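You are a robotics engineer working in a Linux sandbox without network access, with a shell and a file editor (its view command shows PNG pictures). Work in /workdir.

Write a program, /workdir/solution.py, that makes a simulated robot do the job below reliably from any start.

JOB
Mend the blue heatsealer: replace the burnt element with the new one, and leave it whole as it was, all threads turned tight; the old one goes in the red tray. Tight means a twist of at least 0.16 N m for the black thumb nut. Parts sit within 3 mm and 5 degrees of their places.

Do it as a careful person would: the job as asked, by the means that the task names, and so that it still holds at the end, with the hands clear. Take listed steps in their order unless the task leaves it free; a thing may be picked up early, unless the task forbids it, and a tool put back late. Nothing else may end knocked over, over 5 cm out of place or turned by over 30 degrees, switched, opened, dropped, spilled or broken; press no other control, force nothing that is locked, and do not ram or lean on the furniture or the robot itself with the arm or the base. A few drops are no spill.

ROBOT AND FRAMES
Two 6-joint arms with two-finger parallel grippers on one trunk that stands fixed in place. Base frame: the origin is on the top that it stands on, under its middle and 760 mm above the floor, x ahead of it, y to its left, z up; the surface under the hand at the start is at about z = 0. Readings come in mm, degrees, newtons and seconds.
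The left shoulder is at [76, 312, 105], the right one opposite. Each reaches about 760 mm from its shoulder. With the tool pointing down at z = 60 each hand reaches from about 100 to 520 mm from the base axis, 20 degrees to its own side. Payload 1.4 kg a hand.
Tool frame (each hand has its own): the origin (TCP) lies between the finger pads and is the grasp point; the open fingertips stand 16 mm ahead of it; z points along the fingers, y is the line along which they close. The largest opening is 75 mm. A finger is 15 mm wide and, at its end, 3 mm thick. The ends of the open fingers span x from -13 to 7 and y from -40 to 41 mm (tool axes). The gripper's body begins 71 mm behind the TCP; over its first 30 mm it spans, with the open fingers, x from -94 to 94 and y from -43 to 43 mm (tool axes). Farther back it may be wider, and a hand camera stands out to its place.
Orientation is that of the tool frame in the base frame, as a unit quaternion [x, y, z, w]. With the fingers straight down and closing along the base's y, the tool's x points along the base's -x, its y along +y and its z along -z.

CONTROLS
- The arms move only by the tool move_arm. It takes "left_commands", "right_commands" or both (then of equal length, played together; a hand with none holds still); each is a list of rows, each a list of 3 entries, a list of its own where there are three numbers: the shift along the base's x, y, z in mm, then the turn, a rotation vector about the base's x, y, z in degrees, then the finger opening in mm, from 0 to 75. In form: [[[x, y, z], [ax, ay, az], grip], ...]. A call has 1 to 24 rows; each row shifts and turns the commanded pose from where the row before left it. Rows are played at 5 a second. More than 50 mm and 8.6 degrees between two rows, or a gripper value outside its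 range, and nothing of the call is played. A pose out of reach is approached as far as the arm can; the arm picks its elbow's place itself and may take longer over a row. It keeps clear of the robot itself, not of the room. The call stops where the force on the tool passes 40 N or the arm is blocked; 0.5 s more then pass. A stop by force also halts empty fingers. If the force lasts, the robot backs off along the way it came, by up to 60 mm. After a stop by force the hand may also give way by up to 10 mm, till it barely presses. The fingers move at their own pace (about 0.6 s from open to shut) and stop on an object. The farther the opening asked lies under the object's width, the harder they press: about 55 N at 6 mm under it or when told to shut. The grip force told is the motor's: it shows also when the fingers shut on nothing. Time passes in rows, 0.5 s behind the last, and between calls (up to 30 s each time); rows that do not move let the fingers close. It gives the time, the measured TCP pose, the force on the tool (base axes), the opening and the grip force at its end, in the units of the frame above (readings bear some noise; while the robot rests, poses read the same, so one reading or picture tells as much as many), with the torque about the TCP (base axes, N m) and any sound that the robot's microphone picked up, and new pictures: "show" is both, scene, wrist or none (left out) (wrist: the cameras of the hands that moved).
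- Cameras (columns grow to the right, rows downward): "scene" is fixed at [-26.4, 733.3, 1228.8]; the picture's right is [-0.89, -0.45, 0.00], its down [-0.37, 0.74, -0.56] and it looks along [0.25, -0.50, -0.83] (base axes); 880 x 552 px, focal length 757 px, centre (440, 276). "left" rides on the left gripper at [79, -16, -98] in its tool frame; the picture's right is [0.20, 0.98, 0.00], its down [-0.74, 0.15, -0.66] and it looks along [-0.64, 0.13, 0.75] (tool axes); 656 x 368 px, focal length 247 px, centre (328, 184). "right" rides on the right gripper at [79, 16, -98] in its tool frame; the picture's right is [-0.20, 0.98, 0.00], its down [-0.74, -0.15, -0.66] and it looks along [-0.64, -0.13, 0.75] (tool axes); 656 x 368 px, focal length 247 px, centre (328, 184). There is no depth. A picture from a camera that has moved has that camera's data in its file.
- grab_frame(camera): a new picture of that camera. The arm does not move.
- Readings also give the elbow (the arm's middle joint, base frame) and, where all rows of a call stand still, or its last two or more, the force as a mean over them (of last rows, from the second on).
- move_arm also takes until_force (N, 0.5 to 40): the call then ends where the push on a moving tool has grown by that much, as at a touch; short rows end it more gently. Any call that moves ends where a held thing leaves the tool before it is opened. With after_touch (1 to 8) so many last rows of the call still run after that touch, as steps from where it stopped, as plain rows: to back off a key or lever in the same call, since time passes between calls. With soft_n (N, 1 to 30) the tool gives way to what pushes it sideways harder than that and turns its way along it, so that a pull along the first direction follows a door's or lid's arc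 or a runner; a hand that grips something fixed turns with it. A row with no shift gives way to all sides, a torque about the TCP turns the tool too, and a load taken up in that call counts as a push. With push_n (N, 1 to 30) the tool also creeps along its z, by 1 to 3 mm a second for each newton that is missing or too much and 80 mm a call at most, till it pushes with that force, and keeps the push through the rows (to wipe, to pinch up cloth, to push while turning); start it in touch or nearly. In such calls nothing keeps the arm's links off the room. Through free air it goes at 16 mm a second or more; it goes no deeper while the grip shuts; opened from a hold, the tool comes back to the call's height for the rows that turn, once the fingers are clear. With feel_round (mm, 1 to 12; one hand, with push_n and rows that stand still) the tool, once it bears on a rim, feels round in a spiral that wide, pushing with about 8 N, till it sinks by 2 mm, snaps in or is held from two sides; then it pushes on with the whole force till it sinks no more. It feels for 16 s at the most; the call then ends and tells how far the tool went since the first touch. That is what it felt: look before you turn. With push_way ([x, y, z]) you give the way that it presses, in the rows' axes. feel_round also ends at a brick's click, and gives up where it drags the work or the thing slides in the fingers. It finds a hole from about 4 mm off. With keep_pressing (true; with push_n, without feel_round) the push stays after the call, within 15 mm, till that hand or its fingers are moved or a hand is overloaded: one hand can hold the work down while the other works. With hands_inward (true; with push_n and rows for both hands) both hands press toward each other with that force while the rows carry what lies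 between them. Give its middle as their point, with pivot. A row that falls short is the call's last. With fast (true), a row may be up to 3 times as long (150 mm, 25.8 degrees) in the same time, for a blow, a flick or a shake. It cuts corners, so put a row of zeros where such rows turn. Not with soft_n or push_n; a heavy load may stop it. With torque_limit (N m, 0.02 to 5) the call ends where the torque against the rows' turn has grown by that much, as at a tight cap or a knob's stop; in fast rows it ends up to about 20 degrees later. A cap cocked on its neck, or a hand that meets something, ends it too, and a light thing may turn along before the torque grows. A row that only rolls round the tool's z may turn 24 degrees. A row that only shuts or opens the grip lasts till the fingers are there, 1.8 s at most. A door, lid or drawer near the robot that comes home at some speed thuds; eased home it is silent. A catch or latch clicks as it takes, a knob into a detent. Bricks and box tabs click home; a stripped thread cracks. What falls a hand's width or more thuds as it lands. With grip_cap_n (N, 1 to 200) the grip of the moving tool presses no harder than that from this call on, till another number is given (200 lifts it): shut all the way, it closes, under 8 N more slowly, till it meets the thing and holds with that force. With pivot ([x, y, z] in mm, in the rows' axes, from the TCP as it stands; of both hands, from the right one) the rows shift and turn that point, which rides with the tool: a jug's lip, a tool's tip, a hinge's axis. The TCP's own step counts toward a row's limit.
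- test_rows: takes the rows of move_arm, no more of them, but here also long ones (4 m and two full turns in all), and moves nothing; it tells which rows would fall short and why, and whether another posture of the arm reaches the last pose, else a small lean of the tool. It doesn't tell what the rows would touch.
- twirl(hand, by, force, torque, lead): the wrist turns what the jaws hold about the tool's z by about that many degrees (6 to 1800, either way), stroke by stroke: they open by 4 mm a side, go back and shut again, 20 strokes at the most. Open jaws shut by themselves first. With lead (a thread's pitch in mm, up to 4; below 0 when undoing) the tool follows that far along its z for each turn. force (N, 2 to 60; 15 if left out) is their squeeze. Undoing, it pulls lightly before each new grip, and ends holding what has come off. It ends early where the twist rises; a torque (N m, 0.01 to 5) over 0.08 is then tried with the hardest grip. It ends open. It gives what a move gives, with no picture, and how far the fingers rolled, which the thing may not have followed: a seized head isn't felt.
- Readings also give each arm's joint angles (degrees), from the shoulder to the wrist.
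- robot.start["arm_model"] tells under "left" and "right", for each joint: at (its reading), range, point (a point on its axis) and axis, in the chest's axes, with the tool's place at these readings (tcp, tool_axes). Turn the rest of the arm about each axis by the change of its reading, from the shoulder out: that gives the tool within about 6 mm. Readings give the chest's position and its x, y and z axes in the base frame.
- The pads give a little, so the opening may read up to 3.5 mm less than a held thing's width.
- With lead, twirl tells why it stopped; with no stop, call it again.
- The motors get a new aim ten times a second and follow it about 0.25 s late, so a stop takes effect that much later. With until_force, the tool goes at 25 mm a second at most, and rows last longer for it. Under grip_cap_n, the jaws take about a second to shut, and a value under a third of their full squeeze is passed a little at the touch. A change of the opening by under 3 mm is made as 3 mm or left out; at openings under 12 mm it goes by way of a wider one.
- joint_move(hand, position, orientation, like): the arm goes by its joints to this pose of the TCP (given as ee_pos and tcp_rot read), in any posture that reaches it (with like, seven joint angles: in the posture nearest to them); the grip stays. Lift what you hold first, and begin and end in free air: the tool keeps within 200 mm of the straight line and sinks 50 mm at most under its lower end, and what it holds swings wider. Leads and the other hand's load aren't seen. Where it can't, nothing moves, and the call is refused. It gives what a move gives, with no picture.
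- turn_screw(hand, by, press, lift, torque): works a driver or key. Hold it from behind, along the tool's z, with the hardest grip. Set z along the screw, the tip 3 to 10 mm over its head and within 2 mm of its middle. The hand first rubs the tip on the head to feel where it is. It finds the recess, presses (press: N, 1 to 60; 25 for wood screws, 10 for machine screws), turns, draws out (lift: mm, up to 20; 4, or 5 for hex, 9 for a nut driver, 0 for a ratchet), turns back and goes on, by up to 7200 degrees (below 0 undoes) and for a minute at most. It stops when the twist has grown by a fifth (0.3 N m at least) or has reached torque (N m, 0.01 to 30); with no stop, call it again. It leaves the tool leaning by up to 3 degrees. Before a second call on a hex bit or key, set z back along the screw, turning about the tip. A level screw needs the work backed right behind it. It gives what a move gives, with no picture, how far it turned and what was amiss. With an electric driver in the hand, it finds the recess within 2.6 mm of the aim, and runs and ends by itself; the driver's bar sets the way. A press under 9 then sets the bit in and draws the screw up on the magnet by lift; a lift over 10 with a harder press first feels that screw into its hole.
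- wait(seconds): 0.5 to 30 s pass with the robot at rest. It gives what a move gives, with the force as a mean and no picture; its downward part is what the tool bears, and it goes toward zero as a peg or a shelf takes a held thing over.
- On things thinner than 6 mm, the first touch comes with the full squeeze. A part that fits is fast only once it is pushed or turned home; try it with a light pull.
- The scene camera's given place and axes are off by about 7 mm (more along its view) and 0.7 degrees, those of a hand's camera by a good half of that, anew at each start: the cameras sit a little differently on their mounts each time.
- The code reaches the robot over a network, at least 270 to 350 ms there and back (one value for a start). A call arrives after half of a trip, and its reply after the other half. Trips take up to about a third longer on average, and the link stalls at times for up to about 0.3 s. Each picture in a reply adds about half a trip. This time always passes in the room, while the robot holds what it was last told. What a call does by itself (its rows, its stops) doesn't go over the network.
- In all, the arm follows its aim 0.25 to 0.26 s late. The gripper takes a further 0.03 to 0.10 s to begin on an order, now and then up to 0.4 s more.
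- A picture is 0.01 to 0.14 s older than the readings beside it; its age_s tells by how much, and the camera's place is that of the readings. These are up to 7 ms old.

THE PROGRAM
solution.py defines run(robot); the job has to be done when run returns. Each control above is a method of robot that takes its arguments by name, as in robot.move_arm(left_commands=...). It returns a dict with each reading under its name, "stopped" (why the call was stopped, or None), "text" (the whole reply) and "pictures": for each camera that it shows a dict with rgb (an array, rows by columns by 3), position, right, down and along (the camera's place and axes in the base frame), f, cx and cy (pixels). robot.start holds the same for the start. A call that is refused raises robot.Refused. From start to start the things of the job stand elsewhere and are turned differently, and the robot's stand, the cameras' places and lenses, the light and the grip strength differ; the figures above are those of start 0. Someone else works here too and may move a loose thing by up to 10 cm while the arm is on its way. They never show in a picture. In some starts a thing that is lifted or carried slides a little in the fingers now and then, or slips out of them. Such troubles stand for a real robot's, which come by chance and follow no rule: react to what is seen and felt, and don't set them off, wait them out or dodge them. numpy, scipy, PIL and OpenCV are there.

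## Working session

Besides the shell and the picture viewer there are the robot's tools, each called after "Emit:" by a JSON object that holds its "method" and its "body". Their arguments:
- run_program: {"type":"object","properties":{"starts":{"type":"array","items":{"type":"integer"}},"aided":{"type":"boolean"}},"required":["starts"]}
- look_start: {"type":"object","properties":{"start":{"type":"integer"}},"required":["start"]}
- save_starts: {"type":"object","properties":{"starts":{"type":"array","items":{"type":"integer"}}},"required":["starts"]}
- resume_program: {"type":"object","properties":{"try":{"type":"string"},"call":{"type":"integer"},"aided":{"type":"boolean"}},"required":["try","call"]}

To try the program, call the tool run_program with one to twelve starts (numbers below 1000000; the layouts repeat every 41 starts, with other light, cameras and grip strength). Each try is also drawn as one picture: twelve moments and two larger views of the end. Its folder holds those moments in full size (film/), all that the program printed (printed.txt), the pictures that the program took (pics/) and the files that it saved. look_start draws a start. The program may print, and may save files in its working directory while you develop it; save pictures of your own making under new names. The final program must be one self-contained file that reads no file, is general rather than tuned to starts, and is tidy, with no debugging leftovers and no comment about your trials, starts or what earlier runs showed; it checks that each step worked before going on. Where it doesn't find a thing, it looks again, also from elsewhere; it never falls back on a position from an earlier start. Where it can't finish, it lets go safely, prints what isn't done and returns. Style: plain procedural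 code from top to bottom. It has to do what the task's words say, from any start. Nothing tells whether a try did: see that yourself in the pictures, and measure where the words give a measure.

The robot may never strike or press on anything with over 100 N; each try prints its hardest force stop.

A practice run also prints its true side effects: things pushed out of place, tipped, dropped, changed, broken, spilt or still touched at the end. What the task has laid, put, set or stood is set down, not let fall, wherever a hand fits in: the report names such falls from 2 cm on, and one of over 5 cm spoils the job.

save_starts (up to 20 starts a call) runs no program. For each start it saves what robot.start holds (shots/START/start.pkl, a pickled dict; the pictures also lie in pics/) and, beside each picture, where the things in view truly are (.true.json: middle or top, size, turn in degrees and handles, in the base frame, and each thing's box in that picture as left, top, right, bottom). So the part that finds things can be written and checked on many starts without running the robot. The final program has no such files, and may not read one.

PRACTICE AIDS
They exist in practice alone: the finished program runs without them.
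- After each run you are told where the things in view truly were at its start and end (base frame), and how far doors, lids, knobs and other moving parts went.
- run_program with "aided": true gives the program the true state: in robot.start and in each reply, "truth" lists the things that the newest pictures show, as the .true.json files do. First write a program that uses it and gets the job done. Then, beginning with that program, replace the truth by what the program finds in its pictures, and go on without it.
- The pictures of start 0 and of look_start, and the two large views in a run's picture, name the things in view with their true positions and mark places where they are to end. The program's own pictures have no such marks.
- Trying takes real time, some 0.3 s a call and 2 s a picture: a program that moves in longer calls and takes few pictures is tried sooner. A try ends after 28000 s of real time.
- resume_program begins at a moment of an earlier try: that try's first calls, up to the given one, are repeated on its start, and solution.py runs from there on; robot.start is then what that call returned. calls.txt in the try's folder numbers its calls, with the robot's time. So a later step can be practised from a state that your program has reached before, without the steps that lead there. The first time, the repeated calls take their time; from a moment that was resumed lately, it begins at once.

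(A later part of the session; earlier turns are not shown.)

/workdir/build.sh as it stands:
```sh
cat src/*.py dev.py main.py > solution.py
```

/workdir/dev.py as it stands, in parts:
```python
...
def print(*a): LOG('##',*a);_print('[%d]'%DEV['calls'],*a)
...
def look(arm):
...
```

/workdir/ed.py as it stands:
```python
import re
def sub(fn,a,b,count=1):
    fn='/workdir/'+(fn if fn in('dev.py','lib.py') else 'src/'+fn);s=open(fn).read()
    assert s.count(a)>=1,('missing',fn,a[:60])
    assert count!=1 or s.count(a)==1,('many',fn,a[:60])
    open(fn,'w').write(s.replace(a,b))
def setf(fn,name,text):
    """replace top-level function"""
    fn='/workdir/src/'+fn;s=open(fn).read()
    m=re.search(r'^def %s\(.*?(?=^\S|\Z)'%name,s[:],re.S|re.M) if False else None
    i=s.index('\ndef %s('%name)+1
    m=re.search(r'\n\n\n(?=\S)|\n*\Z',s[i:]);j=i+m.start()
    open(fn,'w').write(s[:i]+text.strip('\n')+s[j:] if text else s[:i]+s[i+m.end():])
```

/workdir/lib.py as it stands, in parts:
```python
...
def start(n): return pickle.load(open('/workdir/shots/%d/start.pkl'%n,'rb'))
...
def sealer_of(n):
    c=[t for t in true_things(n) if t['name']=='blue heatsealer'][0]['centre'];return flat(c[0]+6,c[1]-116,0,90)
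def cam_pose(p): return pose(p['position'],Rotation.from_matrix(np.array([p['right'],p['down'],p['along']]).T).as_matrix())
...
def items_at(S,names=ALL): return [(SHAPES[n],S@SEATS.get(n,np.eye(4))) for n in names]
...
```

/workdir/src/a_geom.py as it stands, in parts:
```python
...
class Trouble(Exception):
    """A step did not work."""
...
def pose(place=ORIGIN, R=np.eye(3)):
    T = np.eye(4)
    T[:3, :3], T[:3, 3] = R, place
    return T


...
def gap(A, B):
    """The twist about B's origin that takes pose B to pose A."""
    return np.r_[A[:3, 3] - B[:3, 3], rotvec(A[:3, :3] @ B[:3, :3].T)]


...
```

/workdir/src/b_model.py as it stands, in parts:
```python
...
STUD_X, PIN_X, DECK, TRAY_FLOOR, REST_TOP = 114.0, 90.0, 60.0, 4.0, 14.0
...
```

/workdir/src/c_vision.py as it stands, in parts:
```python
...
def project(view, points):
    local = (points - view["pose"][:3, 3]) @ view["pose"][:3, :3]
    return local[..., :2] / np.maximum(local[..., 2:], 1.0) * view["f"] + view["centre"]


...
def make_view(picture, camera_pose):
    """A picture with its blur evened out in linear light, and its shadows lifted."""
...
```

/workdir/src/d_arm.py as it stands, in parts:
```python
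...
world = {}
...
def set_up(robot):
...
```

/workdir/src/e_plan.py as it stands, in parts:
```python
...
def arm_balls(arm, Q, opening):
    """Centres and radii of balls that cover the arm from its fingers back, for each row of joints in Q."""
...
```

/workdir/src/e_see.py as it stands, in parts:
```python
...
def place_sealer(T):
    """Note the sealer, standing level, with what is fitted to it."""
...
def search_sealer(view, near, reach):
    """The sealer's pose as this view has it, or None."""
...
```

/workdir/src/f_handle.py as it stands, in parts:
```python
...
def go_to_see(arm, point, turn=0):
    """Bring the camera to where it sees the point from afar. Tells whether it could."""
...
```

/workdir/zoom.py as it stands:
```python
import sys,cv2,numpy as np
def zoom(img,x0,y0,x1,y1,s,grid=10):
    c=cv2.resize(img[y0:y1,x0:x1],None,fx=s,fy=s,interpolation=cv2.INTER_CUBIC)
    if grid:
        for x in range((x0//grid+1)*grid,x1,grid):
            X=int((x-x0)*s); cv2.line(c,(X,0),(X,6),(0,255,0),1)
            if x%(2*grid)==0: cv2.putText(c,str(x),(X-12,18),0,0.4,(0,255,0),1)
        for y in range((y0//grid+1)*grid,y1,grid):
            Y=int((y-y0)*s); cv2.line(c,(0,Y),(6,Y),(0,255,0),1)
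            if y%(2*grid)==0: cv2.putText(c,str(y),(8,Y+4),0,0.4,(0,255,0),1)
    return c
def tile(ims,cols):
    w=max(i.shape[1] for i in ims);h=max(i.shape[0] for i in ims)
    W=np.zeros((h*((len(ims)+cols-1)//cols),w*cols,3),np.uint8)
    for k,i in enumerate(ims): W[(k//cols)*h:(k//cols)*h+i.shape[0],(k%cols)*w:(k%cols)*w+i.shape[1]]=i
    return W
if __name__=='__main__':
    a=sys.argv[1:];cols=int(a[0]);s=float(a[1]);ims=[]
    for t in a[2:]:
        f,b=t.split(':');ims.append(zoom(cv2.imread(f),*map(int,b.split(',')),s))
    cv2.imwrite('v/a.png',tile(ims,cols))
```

View /workdir/runs/033_start25/pics/000_scene.png

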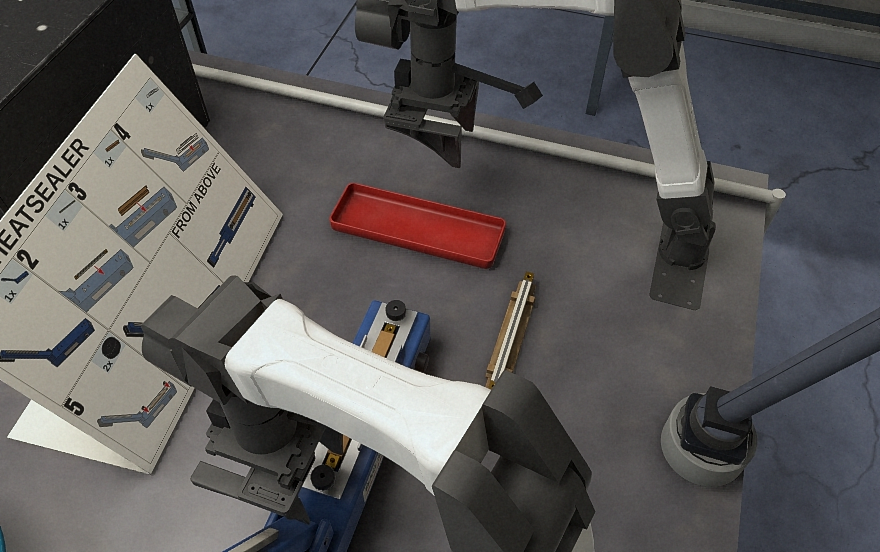

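View /workdir/runs/033_start26/pics/000_scene.png

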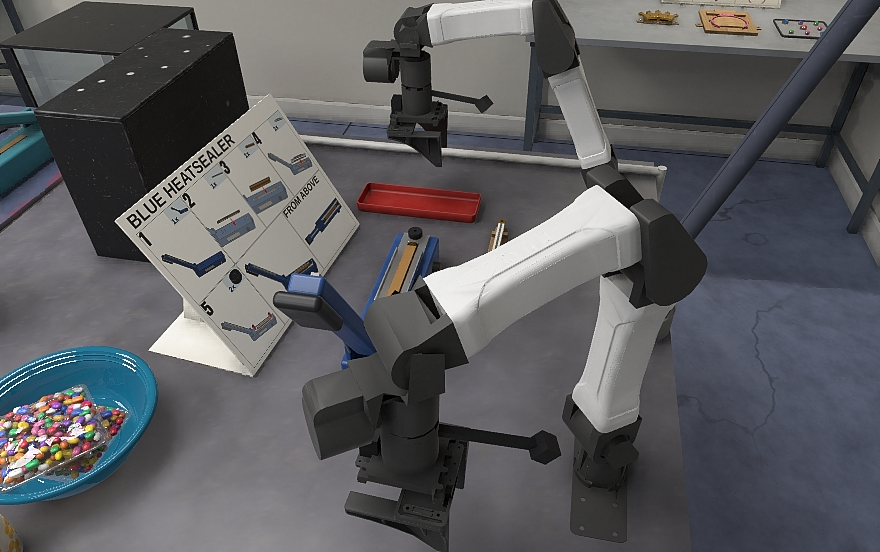

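```bash
cd /workdir; cat > t40.py <<'E'
from lib import *
import time
class R: pass
_fit=fit
for n in range(40):
    s=start(n);r=R();r.start=s;set_up(r)
    p=s['pictures']['scene'];v=make_view(p,cam_pose(p))
    log=[]
    def fit(*a,**k):
        f=_fit(*a,**k);log.append((round(f['share'],2),f['count']));return f
    t=time.time();T=search_sealer(v,np.array([380.,0,0]),280)
    S=sealer_of(n)
    f=_fit(v,items_at(S),S[:3,3],[12,12,12,2.5,2.5,2.5],tries=3)
    print(n,np.round(p['position']),'none' if T is None else gap(T,S).round(),sorted(log)[::-1][:3],'true',round(f['share'],2),f['count'],np.round(s['right_ee_pos']),np.round(s['left_ee_pos']),'%.0fs'%(time.time()-t))
E
python t40.py
```

```text
0 [ -26.  733. 1229.] [10. 15. 14.  0. -0.  1.] [] true 0.95 511 [ 396. -296.  124.] [234. 456. 122.] 3s
1 [-108.  583.  886.] [24. -4. 12. -2. -2. -1.] [] true 0.78 469 [ 397. -296.  124.] [238. 458. 128.] 3s
2 [-96. 480. 959.] [15.  5. 13.  0. -1.  1.] [] true 0.9 524 [ 397. -296.  124.] [237. 458. 121.] 3s
3 [-206.  651. 1222.] [-2. -1.  4.  0. -0.  0.] [] true 0.88 513 [ 396. -296.  124.] [238. 459. 122.] 3s
4 [ 106.    9. 1018.] [ 9. -5.  6. -0. -0. -1.] [] true 0.89 560 [ 398. -295.  124.] [387. 221. 129.] 3s
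5 [ 193.  178. 1103.] [-3. -6. 11.  0.  0.  0.] [] true 0.92 548 [ 398. -296.  129.] [238. 459. 128.] 3s
6 [ -22. -844.  405.] [-6. -1.  1.  0. -0.  0.] [] true 0.88 480 [ 397. -296.  124.] [388. 222. 126.] 3s
7 [ 42. 581. 960.] [ 4. -0.  5.  0. -0.  0.] [] true 0.94 508 [ 397. -296.  124.] [237. 458. 121.] 3s
8 [-91. 446. 899.] [-9.  3.  2. -0.  1.  0.] [] true 0.87 610 [ 397. -296.  124.] [396. 298. 138.] 3s
9 [-58. 461. 877.] [21. -3. -3. -0. -0.  0.] [] true 0.87 590 [ 397. -296.  124.] [398. 297. 141.] 3s
10 [126. 714. 818.] [-4. -9. -2. -1. -0. -0.] [] true 0.82 446 [ 396. -296.  124.] [238. 458. 128.] 3s
11 [  68.   98. 1085.] [-1.  3. -3. -1. -0.  0.] [] true 0.93 633 [ 397. -296.  124.] [237. 458. 130.] 3s
12 [-170.  641. 1246.] [11. -5.  7. -0. -0. -0.] [] true 0.92 533 [ 397. -296.  125.] [237. 458. 122.] 3s
13 [-435. -648.  937.] [  1. -11.   3.  -0.  -0.  -0.] [] true 0.92 518 [ 398. -295.  125.] [388. 217. 114.] 3s
14 [139. 680. 882.] [ 2.  2.  1. -0. -0.  1.] [] true 0.9 465 [ 393. -296.  125.] [237. 458. 125.] 3s
15 [-53. 530. 932.] [-0. 12. 11.  0. -0.  0.] [] true 0.89 522 [ 399. -295.  124.] [237. 459. 126.] 3s
16 [-345. -638. 1036.] [ 7. -7. 15.  1. -0. -0.] [] true 0.84 507 [ 396. -296.  129.] [387. 221. 138.] 3s
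17 [  82.  212. 1083.] [-2.  1. -6. -1.  0.  0.] [] true 0.9 617 [ 398. -296.  124.] [235. 455. 122.] 3s
18 [161. 436. 896.] [-9. -4.  4. -1.  1. -1.] [] true 0.68 471 [ 396. -296.  125.] [388. 221. 126.] 3s
19 [ 157.   73. 1111.] [-7. -6. -9. -0.  0. -0.] [] true 0.9 525 [ 398. -295.  133.] [238. 458. 115.] 3s
20 [ 59. 559. 943.] [-8. -0. -4.  0.  0. -0.] [] true 0.94 517 [ 397. -296.  124.] [237. 458. 121.] 3s
21 [ 20. 630. 909.] [-8. 13. -6.  0. -0. -0.] [] true 0.89 492 [ 397. -296.  133.] [237. 459. 121.] 3s
22 [  66.   10. 1008.] [ 9. -5.  7. -0. -1. -0.] [] true 0.94 587 [ 396. -296.  125.] [396. 296. 126.] 3s
23 [-180.  839.  460.] [ 5. -9.  3. -0. -0.  0.] [] true 0.76 389 [ 397. -296.  125.] [237. 458. 121.] 3s
24 [-413. -632.  946.] [ 8. -1.  6.  1. -0.  0.] [] true 0.93 505 [ 397. -296.  125.] [387. 221. 128.] 3s
25 [184. 454. 848.] none [] true 0.68 384 [ 396. -296.  125.] [387. 221. 127.] 3s
26 [154. 834. 748.] none [] true 0.57 282 [ 397. -296.  124.] [236. 458. 121.] 3s
27 [-57. 321. 890.] [-9.  2.  2. -0.  0.  0.] [] true 0.86 619 [ 397. -296.  124.] [388. 219. 135.] 3s
28 [ -66.  278. 1421.] [-14.  -3.  11.   0.   0.   0.] [] true 0.91 562 [ 398. -295.  124.] [238. 459. 122.] 3s
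29 [-393. -680.  923.] [ 2. 14. 21. -0. -1.  1.] [] true 0.94 517 [ 398. -296.  124.] [396. 299. 120.] 3s
30 [  -7. -666. 1135.] [-16.  -1.  -3.   0.   1.  -0.] [] true 0.91 545 [ 398. -296.  124.] [388. 220. 124.] 3s
31 [-56. 596. 897.] [ 3.  3. -3.  0. -0.  0.] [] true 0.89 511 [ 398. -296.  124.] [234. 455. 123.] 3s
32 [-95. -19. 619.] [ 5.  3. -5.  1. -1.  1.] [] true 0.94 519 [ 398. -295.  124.] [237. 459. 120.] 3s
33 [-219. -331.  818.] [ 5. -0.  4.  0. -1.  0.] [] true 0.88 610 [ 393. -296.  126.] [388. 218. 126.] 3s
34 [ 194.  848. 1206.] [-5. -1.  7.  0.  0.  0.] [] true 0.91 462 [ 399. -295.  124.] [238. 459. 121.] 3s
35 [-48. 642. 860.] [ 1. 23. -5.  1. -0.  0.] [] true 0.8 465 [ 397. -296.  125.] [238. 458. 121.] 3s
36 [ -31.   68. 1023.] [ 2.  1.  0. -0. -0.  0.] [] true 0.92 627 [ 397. -296.  125.] [388. 221. 123.] 3s
37 [   5.  230. 1078.] [  0. -16.   1.  -1.  -0.  -0.] [] true 0.87 620 [ 397. -296.  124.] [237. 458. 121.] 3s
38 [-73. 558. 890.] [-10.   3.  15.   0.   0.   0.] [] true 0.87 505 [ 392. -296.  126.] [237. 458. 122.] 3s
39 [ -44.  202. 1071.] [14.  9. -6.  0. -1.  0.] [] true 0.91 609 [ 399. -295.  124.] [237. 458. 128.] 3s
```

```bash
cd /workdir; python - <<'E'
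from ed import *
setf('h_job.py','find_sealer','''
def scene_view():
    """The scene camera's first picture, with the arms masked out."""
    picture = world["robot"].start["pictures"]["scene"]
    axes = Rotation.from_matrix(np.array([picture["right"], picture["down"], picture["along"]]).T)
    view = make_view(picture, pose(picture["position"], axes.as_matrix()))
    mask = view["mask"].astype(np.uint8)
    for arm in world["arms"].values():
        (centres,), radii = arm_balls(arm, arm["q"][None], arm["opening"])
        sizes = radii * view["f"] / np.linalg.norm(centres - picture["position"], axis=1)
        for spot, size in zip(project(view, centres), sizes):
            cv2.circle(mask, spot.astype(int).tolist(), int(size), 1, -1)
    return dict(view, mask=mask > 0)


def find_sealer(arm):
    """Look for the sealer in the scene picture and, failing that, with the hand's camera."""
    middle = np.array([380.0, 0, 0])
    T = search_sealer(scene_view(), middle, 280)
    for turn, y in product((0, 25, -25), (-60, 20)):
        if T is None and go_to_see(arm, middle + (0, y, DECK), turn):
            T = search_sealer(look(arm), middle, 200)
    if T is None:
        raise Trouble("the sealer is nowhere to be seen")
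    place_sealer(T)
''')
E
cat > t40.py <<'E'
from lib import *
import lib,time
class R: pass
_fit=fit
ims=[]
for n in range(40):
    s=start(n);r=R();r.start=s;set_up(r)
    v=scene_view()
    log=[]
    def fit2(*a,**k):
        f=_fit(*a,**k);log.append((round(float(f['share']),2),f['count']));return f
    lib.fit=fit2
    t=time.time();T=search_sealer(v,np.array([380.,0,0]),280)
    S=sealer_of(n)
    print(n,'none' if T is None else gap(T,S).round(),sorted(log)[::-1][:6])
    if n in (25,26,18,23):
        im=v['rgb'][...,::-1].copy();im[v['mask'],1]=im[v['mask'],1]//2+120;ims.append(im)
cv2.imwrite('v/a.png',np.vstack([np.hstack(ims[:2]),np.hstack(ims[2:])]))
E
python t40.py
```

```text
0 [11. 14. 12.  0. -1.  0.] [(0.95, 513), (0.95, 512), (0.94, 512), (0.93, 520), (0.9, 501), (0.88, 510)]
1 [17.  4. 21. -1. -1. -1.] [(0.84, 450), (0.81, 454), (0.8, 446), (0.77, 436), (0.77, 402), (0.76, 432)]
2 [15.  5. 13.  0. -1.  1.] [(0.91, 530), (0.9, 524), (0.9, 524), (0.89, 519), (0.88, 525), (0.87, 529)]
3 [-2. -0.  5.  1. -0.  0.] [(0.92, 516), (0.92, 513), (0.92, 511), (0.91, 510), (0.54, 342), (0.5, 294)]
4 [10. -4.  6.  1. -1. -0.] [(0.93, 532), (0.9, 525), (0.89, 525), (0.89, 522), (0.89, 520), (0.88, 523)]
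5 [-3. -6. 11.  0.  0.  0.] [(0.93, 551), (0.93, 549), (0.92, 551), (0.9, 550), (0.89, 543), (0.89, 543)]
6 [-6. -1.  1.  0. -0.  0.] [(0.88, 476), (0.88, 475), (0.88, 475), (0.88, 473), (0.87, 461), (0.86, 470)]
7 [4. 0. 5. 0. 0. 0.] [(0.95, 511), (0.94, 512), (0.94, 511), (0.94, 507), (0.92, 498), (0.92, 498)]
8 [-9.  3.  2. -0.  1.  1.] [(0.88, 612), (0.88, 609), (0.87, 612), (0.87, 611), (0.87, 609), (0.87, 609)]
9 [21. -3. -3. -0. -0.  0.] [(0.93, 592), (0.93, 588), (0.93, 587), (0.92, 588), (0.92, 586), (0.7, 504)]
10 [ -3. -11.  -4.  -1.  -0.  -0.] [(0.93, 455), (0.93, 451), (0.92, 443), (0.92, 442), (0.92, 442), (0.92, 440)]
11 [-1.  3. -3. -1. -0.  0.] [(0.93, 636), (0.93, 634), (0.93, 632), (0.92, 632), (0.92, 632), (0.55, 441)]
12 [ 8. -2. 12.  0. -0. -0.] [(0.92, 537), (0.91, 535), (0.91, 530), (0.91, 530), (0.91, 530), (0.87, 529)]
13 [  1. -10.   2.  -0.  -0.  -0.] [(0.93, 521), (0.93, 520), (0.92, 518), (0.91, 512), (0.9, 512), (0.9, 511)]
14 [ 3. -1. -3. -0. -0.  0.] [(0.93, 472), (0.93, 464), (0.92, 462), (0.92, 461), (0.91, 471), (0.91, 464)]
15 [-0. 12. 11.  0. -0.  0.] [(0.92, 524), (0.92, 519), (0.92, 518), (0.92, 518), (0.92, 516), (0.9, 518)]
16 [ 9. -6. 13.  1. -0. -0.] [(0.91, 537), (0.9, 522), (0.88, 513), (0.88, 507), (0.86, 501), (0.84, 491)]
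17 [-2.  1. -6. -1.  0.  0.] [(0.91, 623), (0.91, 622), (0.9, 622), (0.9, 617), (0.43, 328), (0.36, 278)]
18 [-10.  -3.   7.  -0.   1.  -0.] [(0.82, 472), (0.82, 470), (0.82, 469), (0.81, 468), (0.81, 466), (0.81, 466)]
19 [-7. -6. -9. -0.  0. -0.] [(0.91, 532), (0.91, 522), (0.9, 532), (0.9, 529), (0.9, 529), (0.9, 522)]
20 [-9.  1. -3.  1.  0. -0.] [(0.95, 519), (0.94, 515), (0.94, 510), (0.92, 504), (0.92, 501), (0.92, 500)]
21 [-7. 12. -8.  0. -0. -0.] [(0.95, 482), (0.94, 493), (0.94, 487), (0.94, 486), (0.94, 480), (0.87, 457)]
22 [ 9. -5.  8.  0. -0. -0.] [(0.94, 587), (0.94, 586), (0.94, 582), (0.93, 587), (0.93, 583), (0.92, 583)]
23 [ 1.  0.  6. -0. -0. -0.] [(0.88, 376), (0.88, 375), (0.72, 340), (0.7, 330), (0.7, 329), (0.47, 163)]
24 [ 5. -4.  9.  0. -0. -0.] [(0.94, 505), (0.93, 510), (0.93, 502), (0.93, 500), (0.93, 495), (0.92, 500)]
25 [-3. -3.  3.  0. -0. -0.] [(0.86, 341), (0.85, 341), (0.85, 341), (0.85, 337), (0.41, 85), (0.37, 132)]
26 none [(0.93, 199), (0.93, 193), (0.5, 159), (0.37, 150), (0.36, 144), (0.35, 143)]
27 [-9.  2.  2. -0.  0.  0.] [(0.92, 625), (0.92, 625), (0.91, 622), (0.91, 621), (0.91, 620), (0.91, 619)]
28 [-14.  -3.  11.   0.   0.   0.] [(0.92, 557), (0.91, 558), (0.91, 545), (0.91, 542), (0.9, 557), (0.89, 549)]
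29 [ 4. 16. 18.  0. -1.  1.] [(0.93, 517), (0.92, 506), (0.92, 503), (0.88, 486), (0.83, 457), (0.8, 442)]
30 [-17.  -3.  -0.  -0.   1.  -0.] [(0.92, 541), (0.92, 536), (0.91, 540), (0.91, 539), (0.91, 533), (0.9, 530)]
31 [ 4.  3. -3.  0. -0.  0.] [(0.95, 500), (0.94, 506), (0.94, 502), (0.94, 500), (0.93, 493), (0.93, 490)]
32 [ 5.  3. -5.  1. -1.  1.] [(0.96, 525), (0.95, 524), (0.95, 522), (0.94, 522), (0.94, 517), (0.88, 498)]
33 [ 5. -0.  4.  0. -1.  0.] [(0.9, 639), (0.89, 617), (0.89, 614), (0.89, 612), (0.88, 609), (0.88, 608)]
34 [-5. -2.  5. -0.  1.  0.] [(0.92, 465), (0.91, 466), (0.91, 464), (0.91, 463), (0.86, 450), (0.6, 361)]
35 [-0. 25. -3.  1. -0.  0.] [(0.95, 419), (0.95, 415), (0.94, 414), (0.94, 414), (0.94, 413), (0.93, 409)]
36 [ 2.  1.  0. -0. -0.  0.] [(0.93, 633), (0.93, 632), (0.93, 632), (0.93, 629), (0.92, 633), (0.92, 630)]
37 [  0. -16.   1.  -1.  -0.  -0.] [(0.89, 616), (0.88, 624), (0.87, 623), (0.87, 621), (0.87, 620), (0.43, 331)]
38 [-9.  3. 14.  0.  0.  0.] [(0.93, 510), (0.93, 507), (0.93, 505), (0.93, 504), (0.93, 504), (0.93, 501)]
39 [14.  9. -6.  0. -1.  0.] [(0.92, 615), (0.92, 611), (0.92, 611), (0.91, 609), (0.91, 609), (0.9, 610)]
```

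View /workdir/v/a.png

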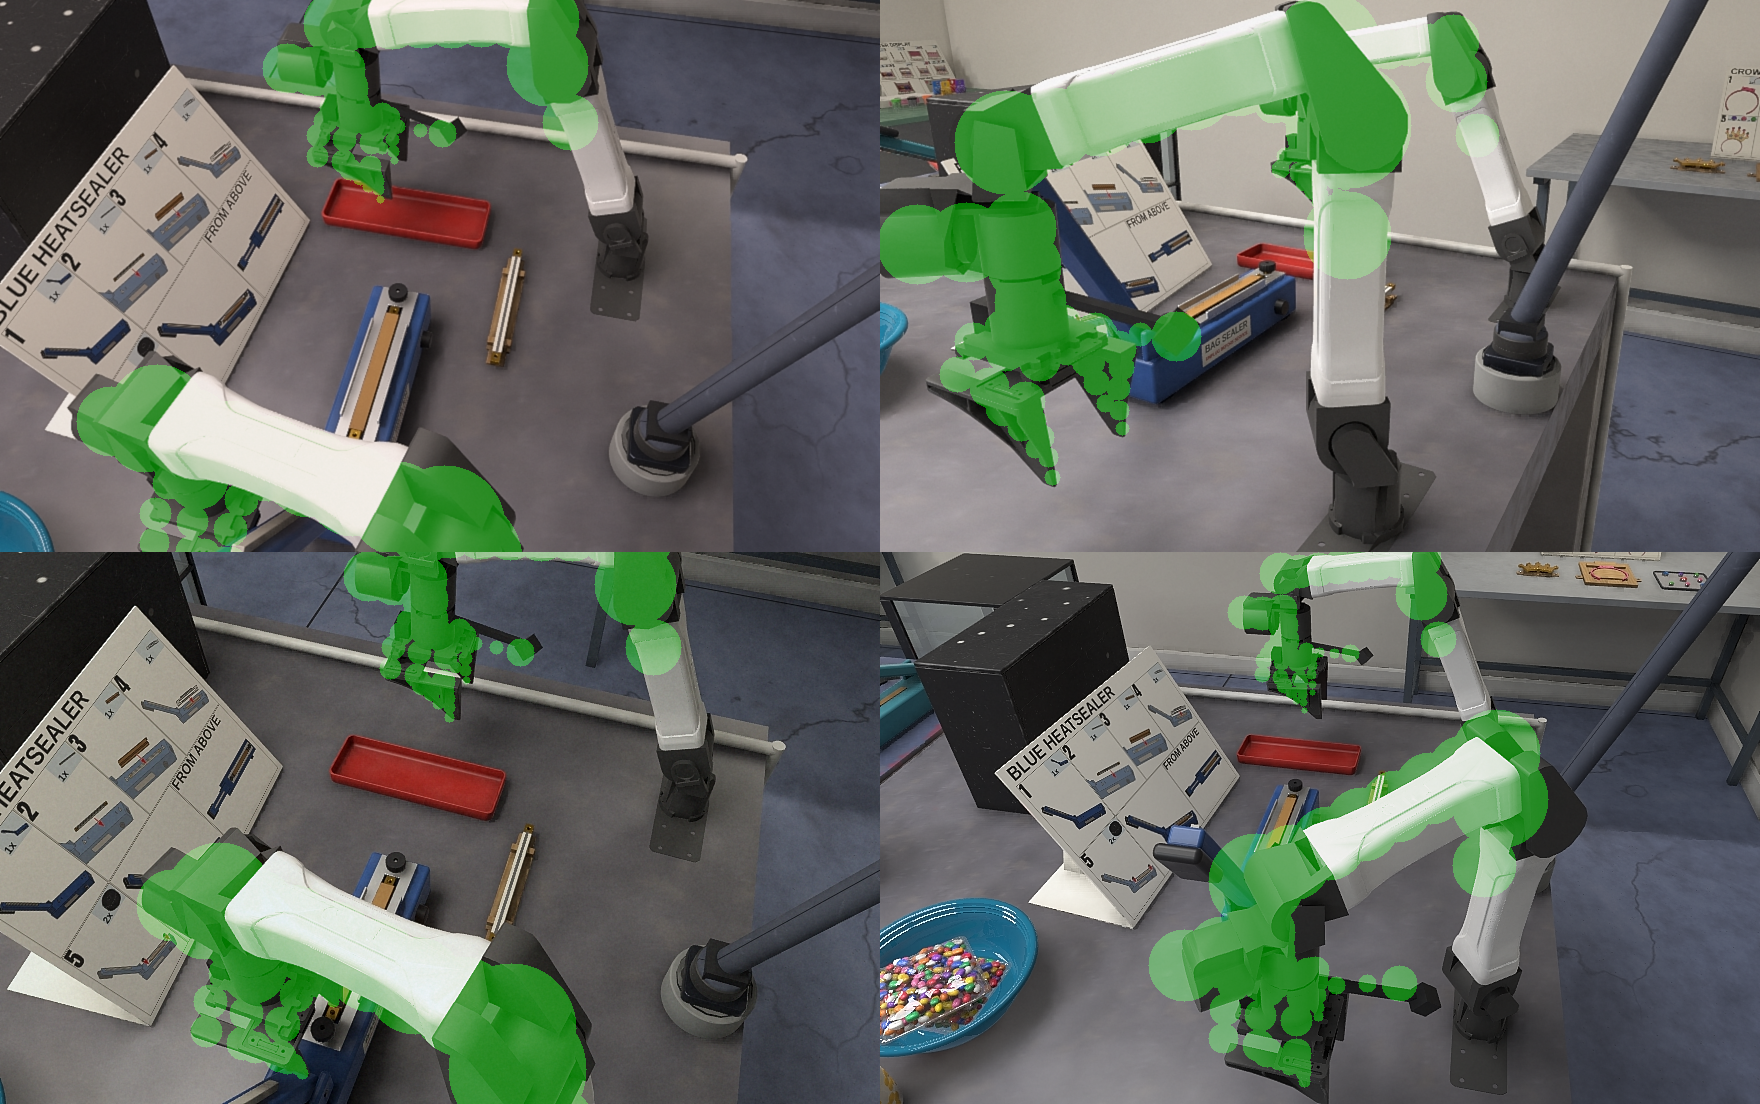

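Emit:
{"method": "save_starts", "body": {"starts": [100,101,102,103,104,105,106,107,108,109,110,111,112,113,114,115,116,117,118,119]}}

```text
shots/100: start.pkl, pics/000_scene.true.json, pics/000_right.true.json, pics/000_left.true.json
shots/101: start.pkl, pics/000_scene.true.json, pics/000_right.true.json, pics/000_left.true.json
shots/102: start.pkl, pics/000_scene.true.json, pics/000_right.true.json, pics/000_left.true.json
shots/103: start.pkl, pics/000_scene.true.json, pics/000_right.true.json, pics/000_left.true.json
shots/104: start.pkl, pics/000_scene.true.json, pics/000_right.true.json, pics/000_left.true.json
shots/105: start.pkl, pics/000_scene.true.json, pics/000_right.true.json, pics/000_left.true.json
shots/106: start.pkl, pics/000_scene.true.json, pics/000_right.true.json, pics/000_left.true.json
shots/107: start.pkl, pics/000_scene.true.json, pics/000_right.true.json, pics/000_left.true.json
shots/108: start.pkl, pics/000_scene.true.json, pics/000_right.true.json, pics/000_left.true.json
shots/109: start.pkl, pics/000_scene.true.json, pics/000_right.true.json, pics/000_left.true.json
shots/110: start.pkl, pics/000_scene.true.json, pics/000_right.true.json, pics/000_left.true.json
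shots/111: start.pkl, pics/000_scene.true.json, pics/000_right.true.json, pics/000_left.true.json
shots/112: start.pkl, pics/000_scene.true.json, pics/000_right.true.json, pics/000_left.true.json
shots/113: start.pkl, pics/000_scene.true.json, pics/000_right.true.json, pics/000_left.true.json
shots/114: start.pkl, pics/000_scene.true.json, pics/000_right.true.json, pics/000_left.true.json
shots/115: start.pkl, pics/000_scene.true.json, pics/000_right.true.json, pics/000_left.true.json
shots/116: start.pkl, pics/000_scene.true.json, pics/000_right.true.json, pics/000_left.true.json
shots/117: start.pkl, pics/000_scene.true.json, pics/000_right.true.json, pics/000_left.true.json
shots/118: start.pkl, pics/000_scene.true.json, pics/000_right.true.json, pics/000_left.true.json
shots/119: start.pkl, pics/000_scene.true.json, pics/000_right.true.json, pics/000_left.true.json
```

Emit:
{"method": "save_starts", "body": {"starts": [120,121,123,124,125,126,127,128,129,130,131,132,133,134,135,136,137,138,139,140]}}

```text
shots/120: start.pkl, pics/000_scene.true.json, pics/000_right.true.json, pics/000_left.true.json
shots/121: start.pkl, pics/000_scene.true.json, pics/000_right.true.json, pics/000_left.true.json
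shots/123: start.pkl, pics/000_scene.true.json, pics/000_right.true.json, pics/000_left.true.json
shots/124: start.pkl, pics/000_scene.true.json, pics/000_right.true.json, pics/000_left.true.json
shots/125: start.pkl, pics/000_scene.true.json, pics/000_right.true.json, pics/000_left.true.json
shots/126: start.pkl, pics/000_scene.true.json, pics/000_right.true.json, pics/000_left.true.json
shots/127: start.pkl, pics/000_scene.true.json, pics/000_right.true.json, pics/000_left.true.json
shots/128: start.pkl, pics/000_scene.true.json, pics/000_right.true.json, pics/000_left.true.json
shots/129: start.pkl, pics/000_scene.true.json, pics/000_right.true.json, pics/000_left.true.json
shots/130: start.pkl, pics/000_scene.true.json, pics/000_right.true.json, pics/000_left.true.json
shots/131: start.pkl, pics/000_scene.true.json, pics/000_right.true.json, pics/000_left.true.json
shots/132: start.pkl, pics/000_scene.true.json, pics/000_right.true.json, pics/000_left.true.json
shots/133: start.pkl, pics/000_scene.true.json, pics/000_right.true.json, pics/000_left.true.json
shots/134: start.pkl, pics/000_scene.true.json, pics/000_right.true.json, pics/000_left.true.json
shots/135: start.pkl, pics/000_scene.true.json, pics/000_right.true.json, pics/000_left.true.json
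shots/136: start.pkl, pics/000_scene.true.json, pics/000_right.true.json, pics/000_left.true.json
shots/137: start.pkl, pics/000_scene.true.json, pics/000_right.true.json, pics/000_left.true.json
shots/138: start.pkl, pics/000_scene.true.json, pics/000_right.true.json, pics/000_left.true.json
shots/139: start.pkl, pics/000_scene.true.json, pics/000_right.true.json, pics/000_left.true.json
shots/140: start.pkl, pics/000_scene.true.json, pics/000_right.true.json, pics/000_left.true.json
```

```bash
cd /workdir; cat > t41.py <<'E'
from lib import *
import lib,time
class R: pass
_fit=fit
for n in list(range(100,122))+list(range(123,141)):
    s=start(n);r=R();r.start=s;set_up(r)
    v=scene_view()
    log=[]
    def fit2(*a,**k):
        f=_fit(*a,**k);log.append((round(float(f['share']),2),f['count']));return f
    lib.fit=fit2
    t=time.time();T=search_sealer(v,np.array([380.,0,0]),280)
    try: S=sealer_of(n)
    except Exception: S=sealer_of(n%41)
    print(n,n%41,S[:2,3],sealer_of(n%41)[:2,3],v['pose'][:3,3].round(),start(n%41)['pictures']['scene']['position'],'none' if T is None else gap(T,S).round(),sorted(log)[::-1][:2])
E
python t41.py
```

```text
100 18 [350. -12.] [350. -12.] [-119.  351.  857.] [161.3 436.  896. ] [-2. -9.  4. -0. -0. -1.] [(0.93, 632), (0.93, 630)]
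101 19 [400.  38.] [400.  38.] [ 12. 662. 850.] [ 157.4   72.7 1110.9] [-4.  5. 14. -1. -0. -0.] [(0.94, 483), (0.93, 485)]
102 20 [400.  38.] [400.  38.] [ 44. 535. 952.] [ 58.9 559.  942.7] [-11. -17.  24.  -1.   0.  -1.] [(0.95, 510), (0.95, 509)]
103 21 [400.  38.] [400.  38.] [-112.  580.  885.] [ 20.1 630.5 908.7] [ 4. -6.  1. -0. -0.  0.] [(0.85, 439), (0.83, 432)]
104 22 [350.  88.] [350.  88.] [-118. -626. 1128.] [  65.9   10.  1007.5] [13. 31.  4.  1. -2.  1.] [(0.92, 542), (0.91, 547)]
105 23 [400.  38.] [400.  38.] [-302.  696. 1150.] [-179.8  839.1  459.6] [ 4. -3.  4. -0. -0. -0.] [(0.87, 405), (0.86, 411)]
106 24 [400.  88.] [400.  88.] [-160. -378.  815.] [-413.1 -632.2  945.9] [10.  1. -8. -1. -1. -0.] [(0.9, 609), (0.9, 609)]
107 25 [400.  88.] [400.  88.] [191. 432. 866.] [184.5 454.1 848.5] [-10. -15.  -4.  -1.   0.  -1.] [(0.83, 328), (0.81, 325)]
108 26 [400.  38.] [400.  38.] [187. 720. 882.] [153.9 834.3 748. ] [ 9.  7.  1.  0. -0.  0.] [(0.96, 554), (0.95, 550)]
109 27 [350. -12.] [350. -12.] [-174.  410.  756.] [-57.3 320.7 889.5] [-19.  10.  10.  -0.   0.   0.] [(0.89, 593), (0.89, 590)]
110 28 [400.  38.] [400.  38.] [ 85. 731. 838.] [ -65.5  277.5 1421. ] [ 1. -1. -2. -0. -0. -0.] [(0.88, 447), (0.88, 446)]
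111 29 [350.  88.] [350.  88.] [-269. -701. 1001.] [-393.3 -680.4  923.4] [10.  1.  6.  0. -0. -0.] [(0.95, 531), (0.95, 529)]
112 30 [400.  88.] [400.  88.] [104. -79. 992.] [  -6.8 -666.2 1134.7] [ 5. -9. -9. -0. -1. -0.] [(0.9, 545), (0.9, 543)]
113 31 [400.  38.] [400.  38.] [-177.  720. 1209.] [-56.1 595.7 896.7] [-8. 12.  0.  1.  0.  1.] [(0.94, 501), (0.94, 493)]
114 32 [400.  38.] [400.  38.] [-150. -484.  824.] [-95.1 -19.1 618.6] [ 7. -3.  8.  0. -1. -0.] [(0.89, 572), (0.88, 572)]
115 33 [350.  38.] [350.  38.] [-118. -376.  868.] [-219.4 -331.4  818.3] [ 7. -3.  1. -1. -0. -0.] [(0.92, 648), (0.92, 647)]
116 34 [400.  38.] [400.  38.] [-434. -654.  944.] [ 194.2  848.1 1206.4] [ 6.  7. 14.  1. -1. -0.] [(0.93, 510), (0.93, 506)]
117 35 [400.  38.] [400.  38.] [159. 754. 831.] [-47.9 642.4 860.4] [ 18. -16.   1.  -0.  -0.   1.] [(0.95, 499), (0.94, 500)]
118 36 [350. -12.] [350. -12.] [-142. -422.  907.] [ -31.1   67.9 1023.1] [19. -1.  2. -1. -1. -1.] [(0.91, 633), (0.9, 626)]
119 37 [400.  38.] [400.  38.] [105. 772. 803.] [   5.4  229.8 1077.5] [  1.  15. -15.   1.   1.  -0.] [(0.93, 339), (0.92, 333)]
120 38 [400.  38.] [400.  38.] [ -49.  821. 1171.] [-72.9 557.9 890.2] [ 1.  9. -8. -0.  0. -1.] [(0.94, 510), (0.93, 510)]
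121 39 [400.  38.] [400.  38.] [-18. 524. 968.] [ -43.9  202.  1071.4] [ 2. 22. 18.  1. -0.  0.] [(0.94, 545), (0.93, 540)]
123 0 [400.  38.] [400.  38.] [  6. 557. 916.] [ -26.4  733.3 1228.8] [-1.  7.  2.  0.  0. -0.] [(0.96, 527), (0.94, 518)]
124 1 [400.  38.] [400.  38.] [-175. -483.  806.] [-108.5  582.9  886.4] [ 2. 13.  3.  1.  0.  1.] [(0.87, 604), (0.87, 602)]
125 2 [400.  38.] [400.  38.] [-81. -28. 637.] [-96.3 479.8 959.3] [ 2.  3. 10.  2. -1.  0.] [(0.96, 542), (0.95, 541)]
126 3 [400.  38.] [400.  38.] [-18. 517. 951.] [-206.  651. 1222.] [-2.  5. -8.  0.  0.  0.] [(0.92, 521), (0.92, 509)]
127 4 [400.  88.] [400.  88.] [-209. -687. 1039.] [ 105.5    8.8 1017.6] [-19.  11. -10.   1.  -1.   1.] [(0.89, 497), (0.88, 494)]
128 5 [400.  38.] [400.  38.] [197. 810. 738.] [ 193.2  177.5 1102.7] [  2.  -7. -13.  -0.   1.   0.] [(0.9, 328), (0.86, 317)]
129 6 [350.  38.] [350.  38.] [-203. -619. 1171.] [ -21.5 -844.4  404.7] [ -4.  22. -14.   1.  -1.   1.] [(0.84, 520), (0.83, 518)]
130 7 [400.  38.] [400.  38.] [-202. -492.  778.] [ 42.4 580.7 959.6] [ 3. -6. 12. -0. -0. -0.] [(0.93, 599), (0.92, 596)]
131 8 [350. -62.] [350. -62.] [  34.   74. 1086.] [-90.8 445.5 898.7] [15. 10.  1. -0. -0. -0.] [(0.91, 634), (0.91, 634)]
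132 9 [350. -62.] [350. -62.] [-85. 539. 797.] [-58.4 460.8 877.3] [ 6.  5. -5.  0.  0.  1.] [(0.88, 529), (0.87, 524)]
133 10 [400.  38.] [400.  38.] [ 111.  208. 1074.] [126.5 714.  818.4] [ 6.  3. -7.  0. -0. -0.] [(0.92, 628), (0.92, 627)]
134 11 [400.  38.] [400.  38.] [ 194. -917.  997.] [  68.5   98.  1084.6] [18. 13.  7.  3. -1. -1.] [(0.71, 218), (0.7, 217)]
135 12 [400.  38.] [400.  38.] [ 90. 592. 945.] [-170.4  640.7 1245.8] [10. -7. -1. -0. -0. -0.] [(0.94, 501), (0.94, 499)]
136 13 [350.  38.] [350.  38.] [ 120.  -10. 1026.] [-435.2 -648.1  937.4] [-1. 20.  5.  0. -0.  0.] [(0.93, 538), (0.92, 539)]
137 14 [400.  38.] [400.  38.] [ 11. 588. 913.] [138.6 680.4 881.8] [-18.  -1. -10.   0.   1.  -0.] [(0.92, 501), (0.92, 494)]
138 15 [400.  38.] [400.  38.] [-79. 503. 935.] [-53.1 530.3 931.5] [-7.  2.  9.  1. -0. -0.] [(0.92, 536), (0.91, 539)]
139 16 [350.  38.] [350.  38.] [-447. -580.  994.] [-345.2 -638.3 1036.2] [ -1. -12. -11.  -0.  -0.  -1.] [(0.94, 546), (0.93, 546)]
140 17 [400.  38.] [400.  38.] [132. 763. 795.] [  81.9  212.2 1083.1] [  4. -13.  -6.  -0.   1.   0.] [(0.92, 518), (0.92, 517)]
```

```bash
cd /workdir; cat > main.py <<'E'
RESUME=None;LAST=2;INJECT={}
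_sv=scene_view
def scene_view():
    v=_sv();v['mask'][:]=True;return v
E
sh build.sh
```

```text
(no output)
```

Emit:
{"method": "run_program", "body": {"starts": [8,104,25,26,100,129], "aided": true}}

```text
start 8: the program ran to its end; ended at 353 s after 138 calls; force stops 0; side effects: none; picture: runs/036_start8/film.png
truly, at the start (base frame, mm): element middle [210.0, -230.0, 18.0], turned -90.0 degrees; brown element cover middle [350.0, -62.0, 65.0], turned -90.0 degrees; clamp frame middle [350.0, -62.0, 68.0], turned -90.0 degrees; black thumb nut middle [350.0, 52.0, 73.0], turned -90.0 degrees; black thumb nut middle [350.0, -176.0, 73.0], turned -90.0 degrees; burnt element middle [350.0, -62.0, 64.0], turned -90.0 degrees; scrap tray top [390.0, -370.0, 4.0], turned 0.0 degrees; red tray middle [390.0, -370.0, 11.0], turned 0.0 degrees; leaflet middle [542.0, -80.0, 133.0], turned -97.0 degrees; blue heatsealer middle [344.0, 54.0, 167.0], turned -90.0 degrees; bead basin middle [726.0, 306.0, 36.0], turned -84.0 degrees; bag of mixed beads middle [726.0, 306.0, 20.0], turned 90.0 degrees; bag of mixed beads middle [737.0, 324.0, 55.0], turned 140.0 degrees; cream flask middle [722.0, 472.0, 73.0], turned 90.0 degrees; filled white mailer middle [377.0, 741.0, 23.0], turned 90.0 degrees
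truly, at the end (base frame, mm): element middle [210.0, -230.0, 18.0], turned -90.0 degrees; brown element cover middle [350.0, -62.0, 65.0], turned -90.0 degrees; clamp frame middle [350.0, -62.0, 68.0], turned -90.0 degrees; black thumb nut middle [257.0, 125.0, 8.0], turned -84.0 degrees; black thumb nut middle [340.0, -252.0, 8.0], turned -11.0 degrees; burnt element middle [350.0, -62.0, 64.0], turned -90.0 degrees; scrap tray top [390.0, -370.0, 4.0], turned 0.0 degrees; blue heatsealer middle [344.0, 53.0, 167.0], turned -90.0 degrees; red tray middle [390.0, -370.0, 11.0], turned 0.0 degrees; leaflet middle [542.0, -80.0, 133.0], turned -97.0 degrees
[138] ALL DONE

start 104: the program ran to its end; ended at 369 s after 177 calls; force stops 0; side effects: none; picture: runs/036_start104/film.png
truly, at the start (base frame, mm): element middle [210.0, -80.0, 18.0], turned -90.0 degrees; brown element cover middle [350.0, 88.0, 65.0], turned -90.0 degrees; clamp frame middle [350.0, 88.0, 68.0], turned -90.0 degrees; black thumb nut middle [350.0, 202.0, 73.0], turned -90.0 degrees; black thumb nut middle [350.0, -26.0, 73.0], turned -90.0 degrees; burnt element middle [350.0, 88.0, 64.0], turned -90.0 degrees; scrap tray top [390.0, -220.0, 4.0], turned 0.0 degrees; red tray middle [390.0, -220.0, 11.0], turned 0.0 degrees; blue heatsealer middle [344.0, 204.0, 167.0], turned -90.0 degrees; bead basin middle [726.0, 456.0, 36.0], turned -84.0 degrees; bag of mixed beads middle [726.0, 456.0, 20.0], turned 90.0 degrees; leaflet middle [681.0, 31.0, 133.0], turned -89.0 degrees; bag of mixed beads middle [737.0, 474.0, 55.0], turned 140.0 degrees
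truly, at the end (base frame, mm): element middle [210.0, -80.0, 18.0], turned -90.0 degrees; brown element cover middle [350.0, 88.0, 65.0], turned -90.0 degrees; clamp frame middle [350.0, 88.0, 68.0], turned -90.0 degrees; black thumb nut middle [256.0, 274.0, 8.0], turned -84.0 degrees; black thumb nut middle [340.0, -102.0, 8.0], turned -99.0 degrees; burnt element middle [350.0, 88.0, 64.0], turned -90.0 degrees; blue heatsealer middle [344.0, 203.0, 167.0], turned -90.0 degrees; red tray middle [390.0, -220.0, 11.0], turned 0.0 degrees
[177] ALL DONE

start 25: the program ran to its end; ended at 396 s after 200 calls; force stops 0; side effects: none; picture: runs/036_start25/film.png
truly, at the start (base frame, mm): element middle [260.0, -80.0, 18.0], turned -90.0 degrees; brown element cover middle [400.0, 88.0, 65.0], turned -90.0 degrees; clamp frame middle [400.0, 88.0, 68.0], turned -90.0 degrees; black thumb nut middle [400.0, 202.0, 73.0], turned -90.0 degrees; black thumb nut middle [400.0, -26.0, 73.0], turned -90.0 degrees; burnt element middle [400.0, 88.0, 64.0], turned -90.0 degrees; scrap tray top [440.0, -220.0, 4.0], turned 0.0 degrees; blue heatsealer middle [394.0, 204.0, 167.0], turned -90.0 degrees; red tray middle [440.0, -220.0, 11.0], turned 0.0 degrees; leaflet middle [723.0, 34.0, 133.0], turned -86.0 degrees
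truly, at the end (base frame, mm): element middle [260.0, -80.0, 18.0], turned -90.0 degrees; brown element cover middle [400.0, 88.0, 65.0], turned -90.0 degrees; clamp frame middle [400.0, 88.0, 68.0], turned -90.0 degrees; black thumb nut middle [292.0, 275.0, 8.0], turned -80.0 degrees; black thumb nut middle [390.0, -103.0, 8.0], turned -43.0 degrees; burnt element middle [400.0, 88.0, 64.0], turned -90.0 degrees; scrap tray top [440.0, -220.0, 4.0], turned 0.0 degrees; blue heatsealer middle [394.0, 203.0, 167.0], turned -90.0 degrees; red tray middle [440.0, -220.0, 11.0], turned 0.0 degrees
[200] ALL DONE

start 26: the program ran to its end; ended at 383 s after 175 calls; force stops 0; side effects: none; picture: runs/036_start26/film.png
truly, at the start (base frame, mm): element middle [260.0, -130.0, 18.0], turned -90.0 degrees; brown element cover middle [400.0, 38.0, 65.0], turned -90.0 degrees; clamp frame middle [400.0, 38.0, 68.0], turned -90.0 degrees; black thumb nut middle [400.0, -76.0, 73.0], turned -90.0 degrees; scrap tray top [440.0, -270.0, 4.0], turned 0.0 degrees; red tray middle [440.0, -270.0, 11.0], turned 0.0 degrees; blue heatsealer middle [394.0, 154.0, 167.0], turned -90.0 degrees; leaflet middle [659.0, 20.0, 133.0], turned -96.0 degrees; filled white mailer middle [427.0, 841.0, 23.0], turned 90.0 degrees
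truly, at the end (base frame, mm): element middle [260.0, -130.0, 18.0], turned -90.0 degrees; brown element cover middle [400.0, 38.0, 65.0], turned -90.0 degrees; clamp frame middle [400.0, 38.0, 68.0], turned -90.0 degrees; black thumb nut middle [305.0, 223.0, 8.0], turned -88.0 degrees; burnt element middle [400.0, 38.0, 64.0], turned -90.0 degrees; scrap tray top [440.0, -270.0, 4.0], turned 0.0 degrees; blue heatsealer middle [394.0, 153.0, 167.0], turned -90.0 degrees; red tray middle [440.0, -270.0, 11.0], turned 0.0 degrees; leaflet middle [659.0, 20.0, 133.0], turned -96.0 degrees
[175] ALL DONE

start 100: the program ran to its end; ended at 360 s after 152 calls; force stops 0; side effects: none; picture: runs/036_start100/film.png
truly, at the start (base frame, mm): element middle [210.0, -180.0, 18.0], turned -90.0 degrees; brown element cover middle [350.0, -12.0, 65.0], turned -90.0 degrees; clamp frame middle [350.0, -12.0, 68.0], turned -90.0 degrees; black thumb nut middle [350.0, 102.0, 73.0], turned -90.0 degrees; black thumb nut middle [350.0, -126.0, 73.0], turned -90.0 degrees; burnt element middle [350.0, -12.0, 64.0], turned -90.0 degrees; scrap tray top [390.0, -320.0, 4.0], turned 0.0 degrees; red tray middle [390.0, -320.0, 11.0], turned 0.0 degrees; blue heatsealer middle [344.0, 104.0, 167.0], turned -90.0 degrees; leaflet middle [644.0, -76.0, 133.0], turned -94.0 degrees; bead basin middle [726.0, 356.0, 36.0], turned -84.0 degrees; bag of mixed beads middle [726.0, 356.0, 20.0], turned 90.0 degrees
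truly, at the end (base frame, mm): element middle [210.0, -180.0, 18.0], turned -90.0 degrees; brown element cover middle [350.0, -12.0, 65.0], turned -90.0 degrees; clamp frame middle [350.0, -12.0, 68.0], turned -90.0 degrees; black thumb nut middle [246.0, 174.0, 8.0], turned -82.0 degrees; black thumb nut middle [340.0, -204.0, 8.0], turned -8.0 degrees; burnt element middle [350.0, -12.0, 64.0], turned -90.0 degrees; scrap tray top [390.0, -320.0, 4.0], turned 0.0 degrees; blue heatsealer middle [344.0, 103.0, 167.0], turned -90.0 degrees; red tray middle [390.0, -320.0, 11.0], turned 0.0 degrees
[152] ALL DONE

start 129: the program ran to its end; ended at 360 s after 159 calls; force stops 0; side effects: none; picture: runs/036_start129/film.png
truly, at the start (base frame, mm): element middle [210.0, -130.0, 18.0], turned -90.0 degrees; brown element cover middle [350.0, 38.0, 65.0], turned -90.0 degrees; clamp frame middle [350.0, 38.0, 68.0], turned -90.0 degrees; black thumb nut middle [350.0, 152.0, 73.0], turned -90.0 degrees; black thumb nut middle [350.0, -76.0, 73.0], turned -90.0 degrees; burnt element middle [350.0, 38.0, 64.0], turned -90.0 degrees; scrap tray top [390.0, -270.0, 4.0], turned 0.0 degrees; red tray middle [390.0, -270.0, 11.0], turned 0.0 degrees; blue heatsealer middle [344.0, 154.0, 167.0], turned -90.0 degrees; leaflet middle [554.0, 16.0, 133.0], turned -91.0 degrees; bead basin middle [726.0, 406.0, 36.0], turned -84.0 degrees; bag of mixed beads middle [726.0, 406.0, 20.0], turned 90.0 degrees; bag of mixed beads middle [737.0, 424.0, 55.0], turned 140.0 degrees
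truly, at the end (base frame, mm): element middle [210.0, -130.0, 18.0], turned -90.0 degrees; brown element cover middle [350.0, 38.0, 65.0], turned -90.0 degrees; clamp frame middle [350.0, 38.0, 68.0], turned -90.0 degrees; black thumb nut middle [254.0, 225.0, 8.0], turned -102.0 degrees; burnt element middle [350.0, 38.0, 64.0], turned -90.0 degrees; scrap tray top [390.0, -270.0, 4.0], turned 0.0 degrees; blue heatsealer middle [344.0, 153.0, 167.0], turned -90.0 degrees; red tray middle [390.0, -270.0, 11.0], turned 0.0 degrees; leaflet middle [554.0, 16.0, 133.0], turned -91.0 degrees
[159] ALL DONE
```

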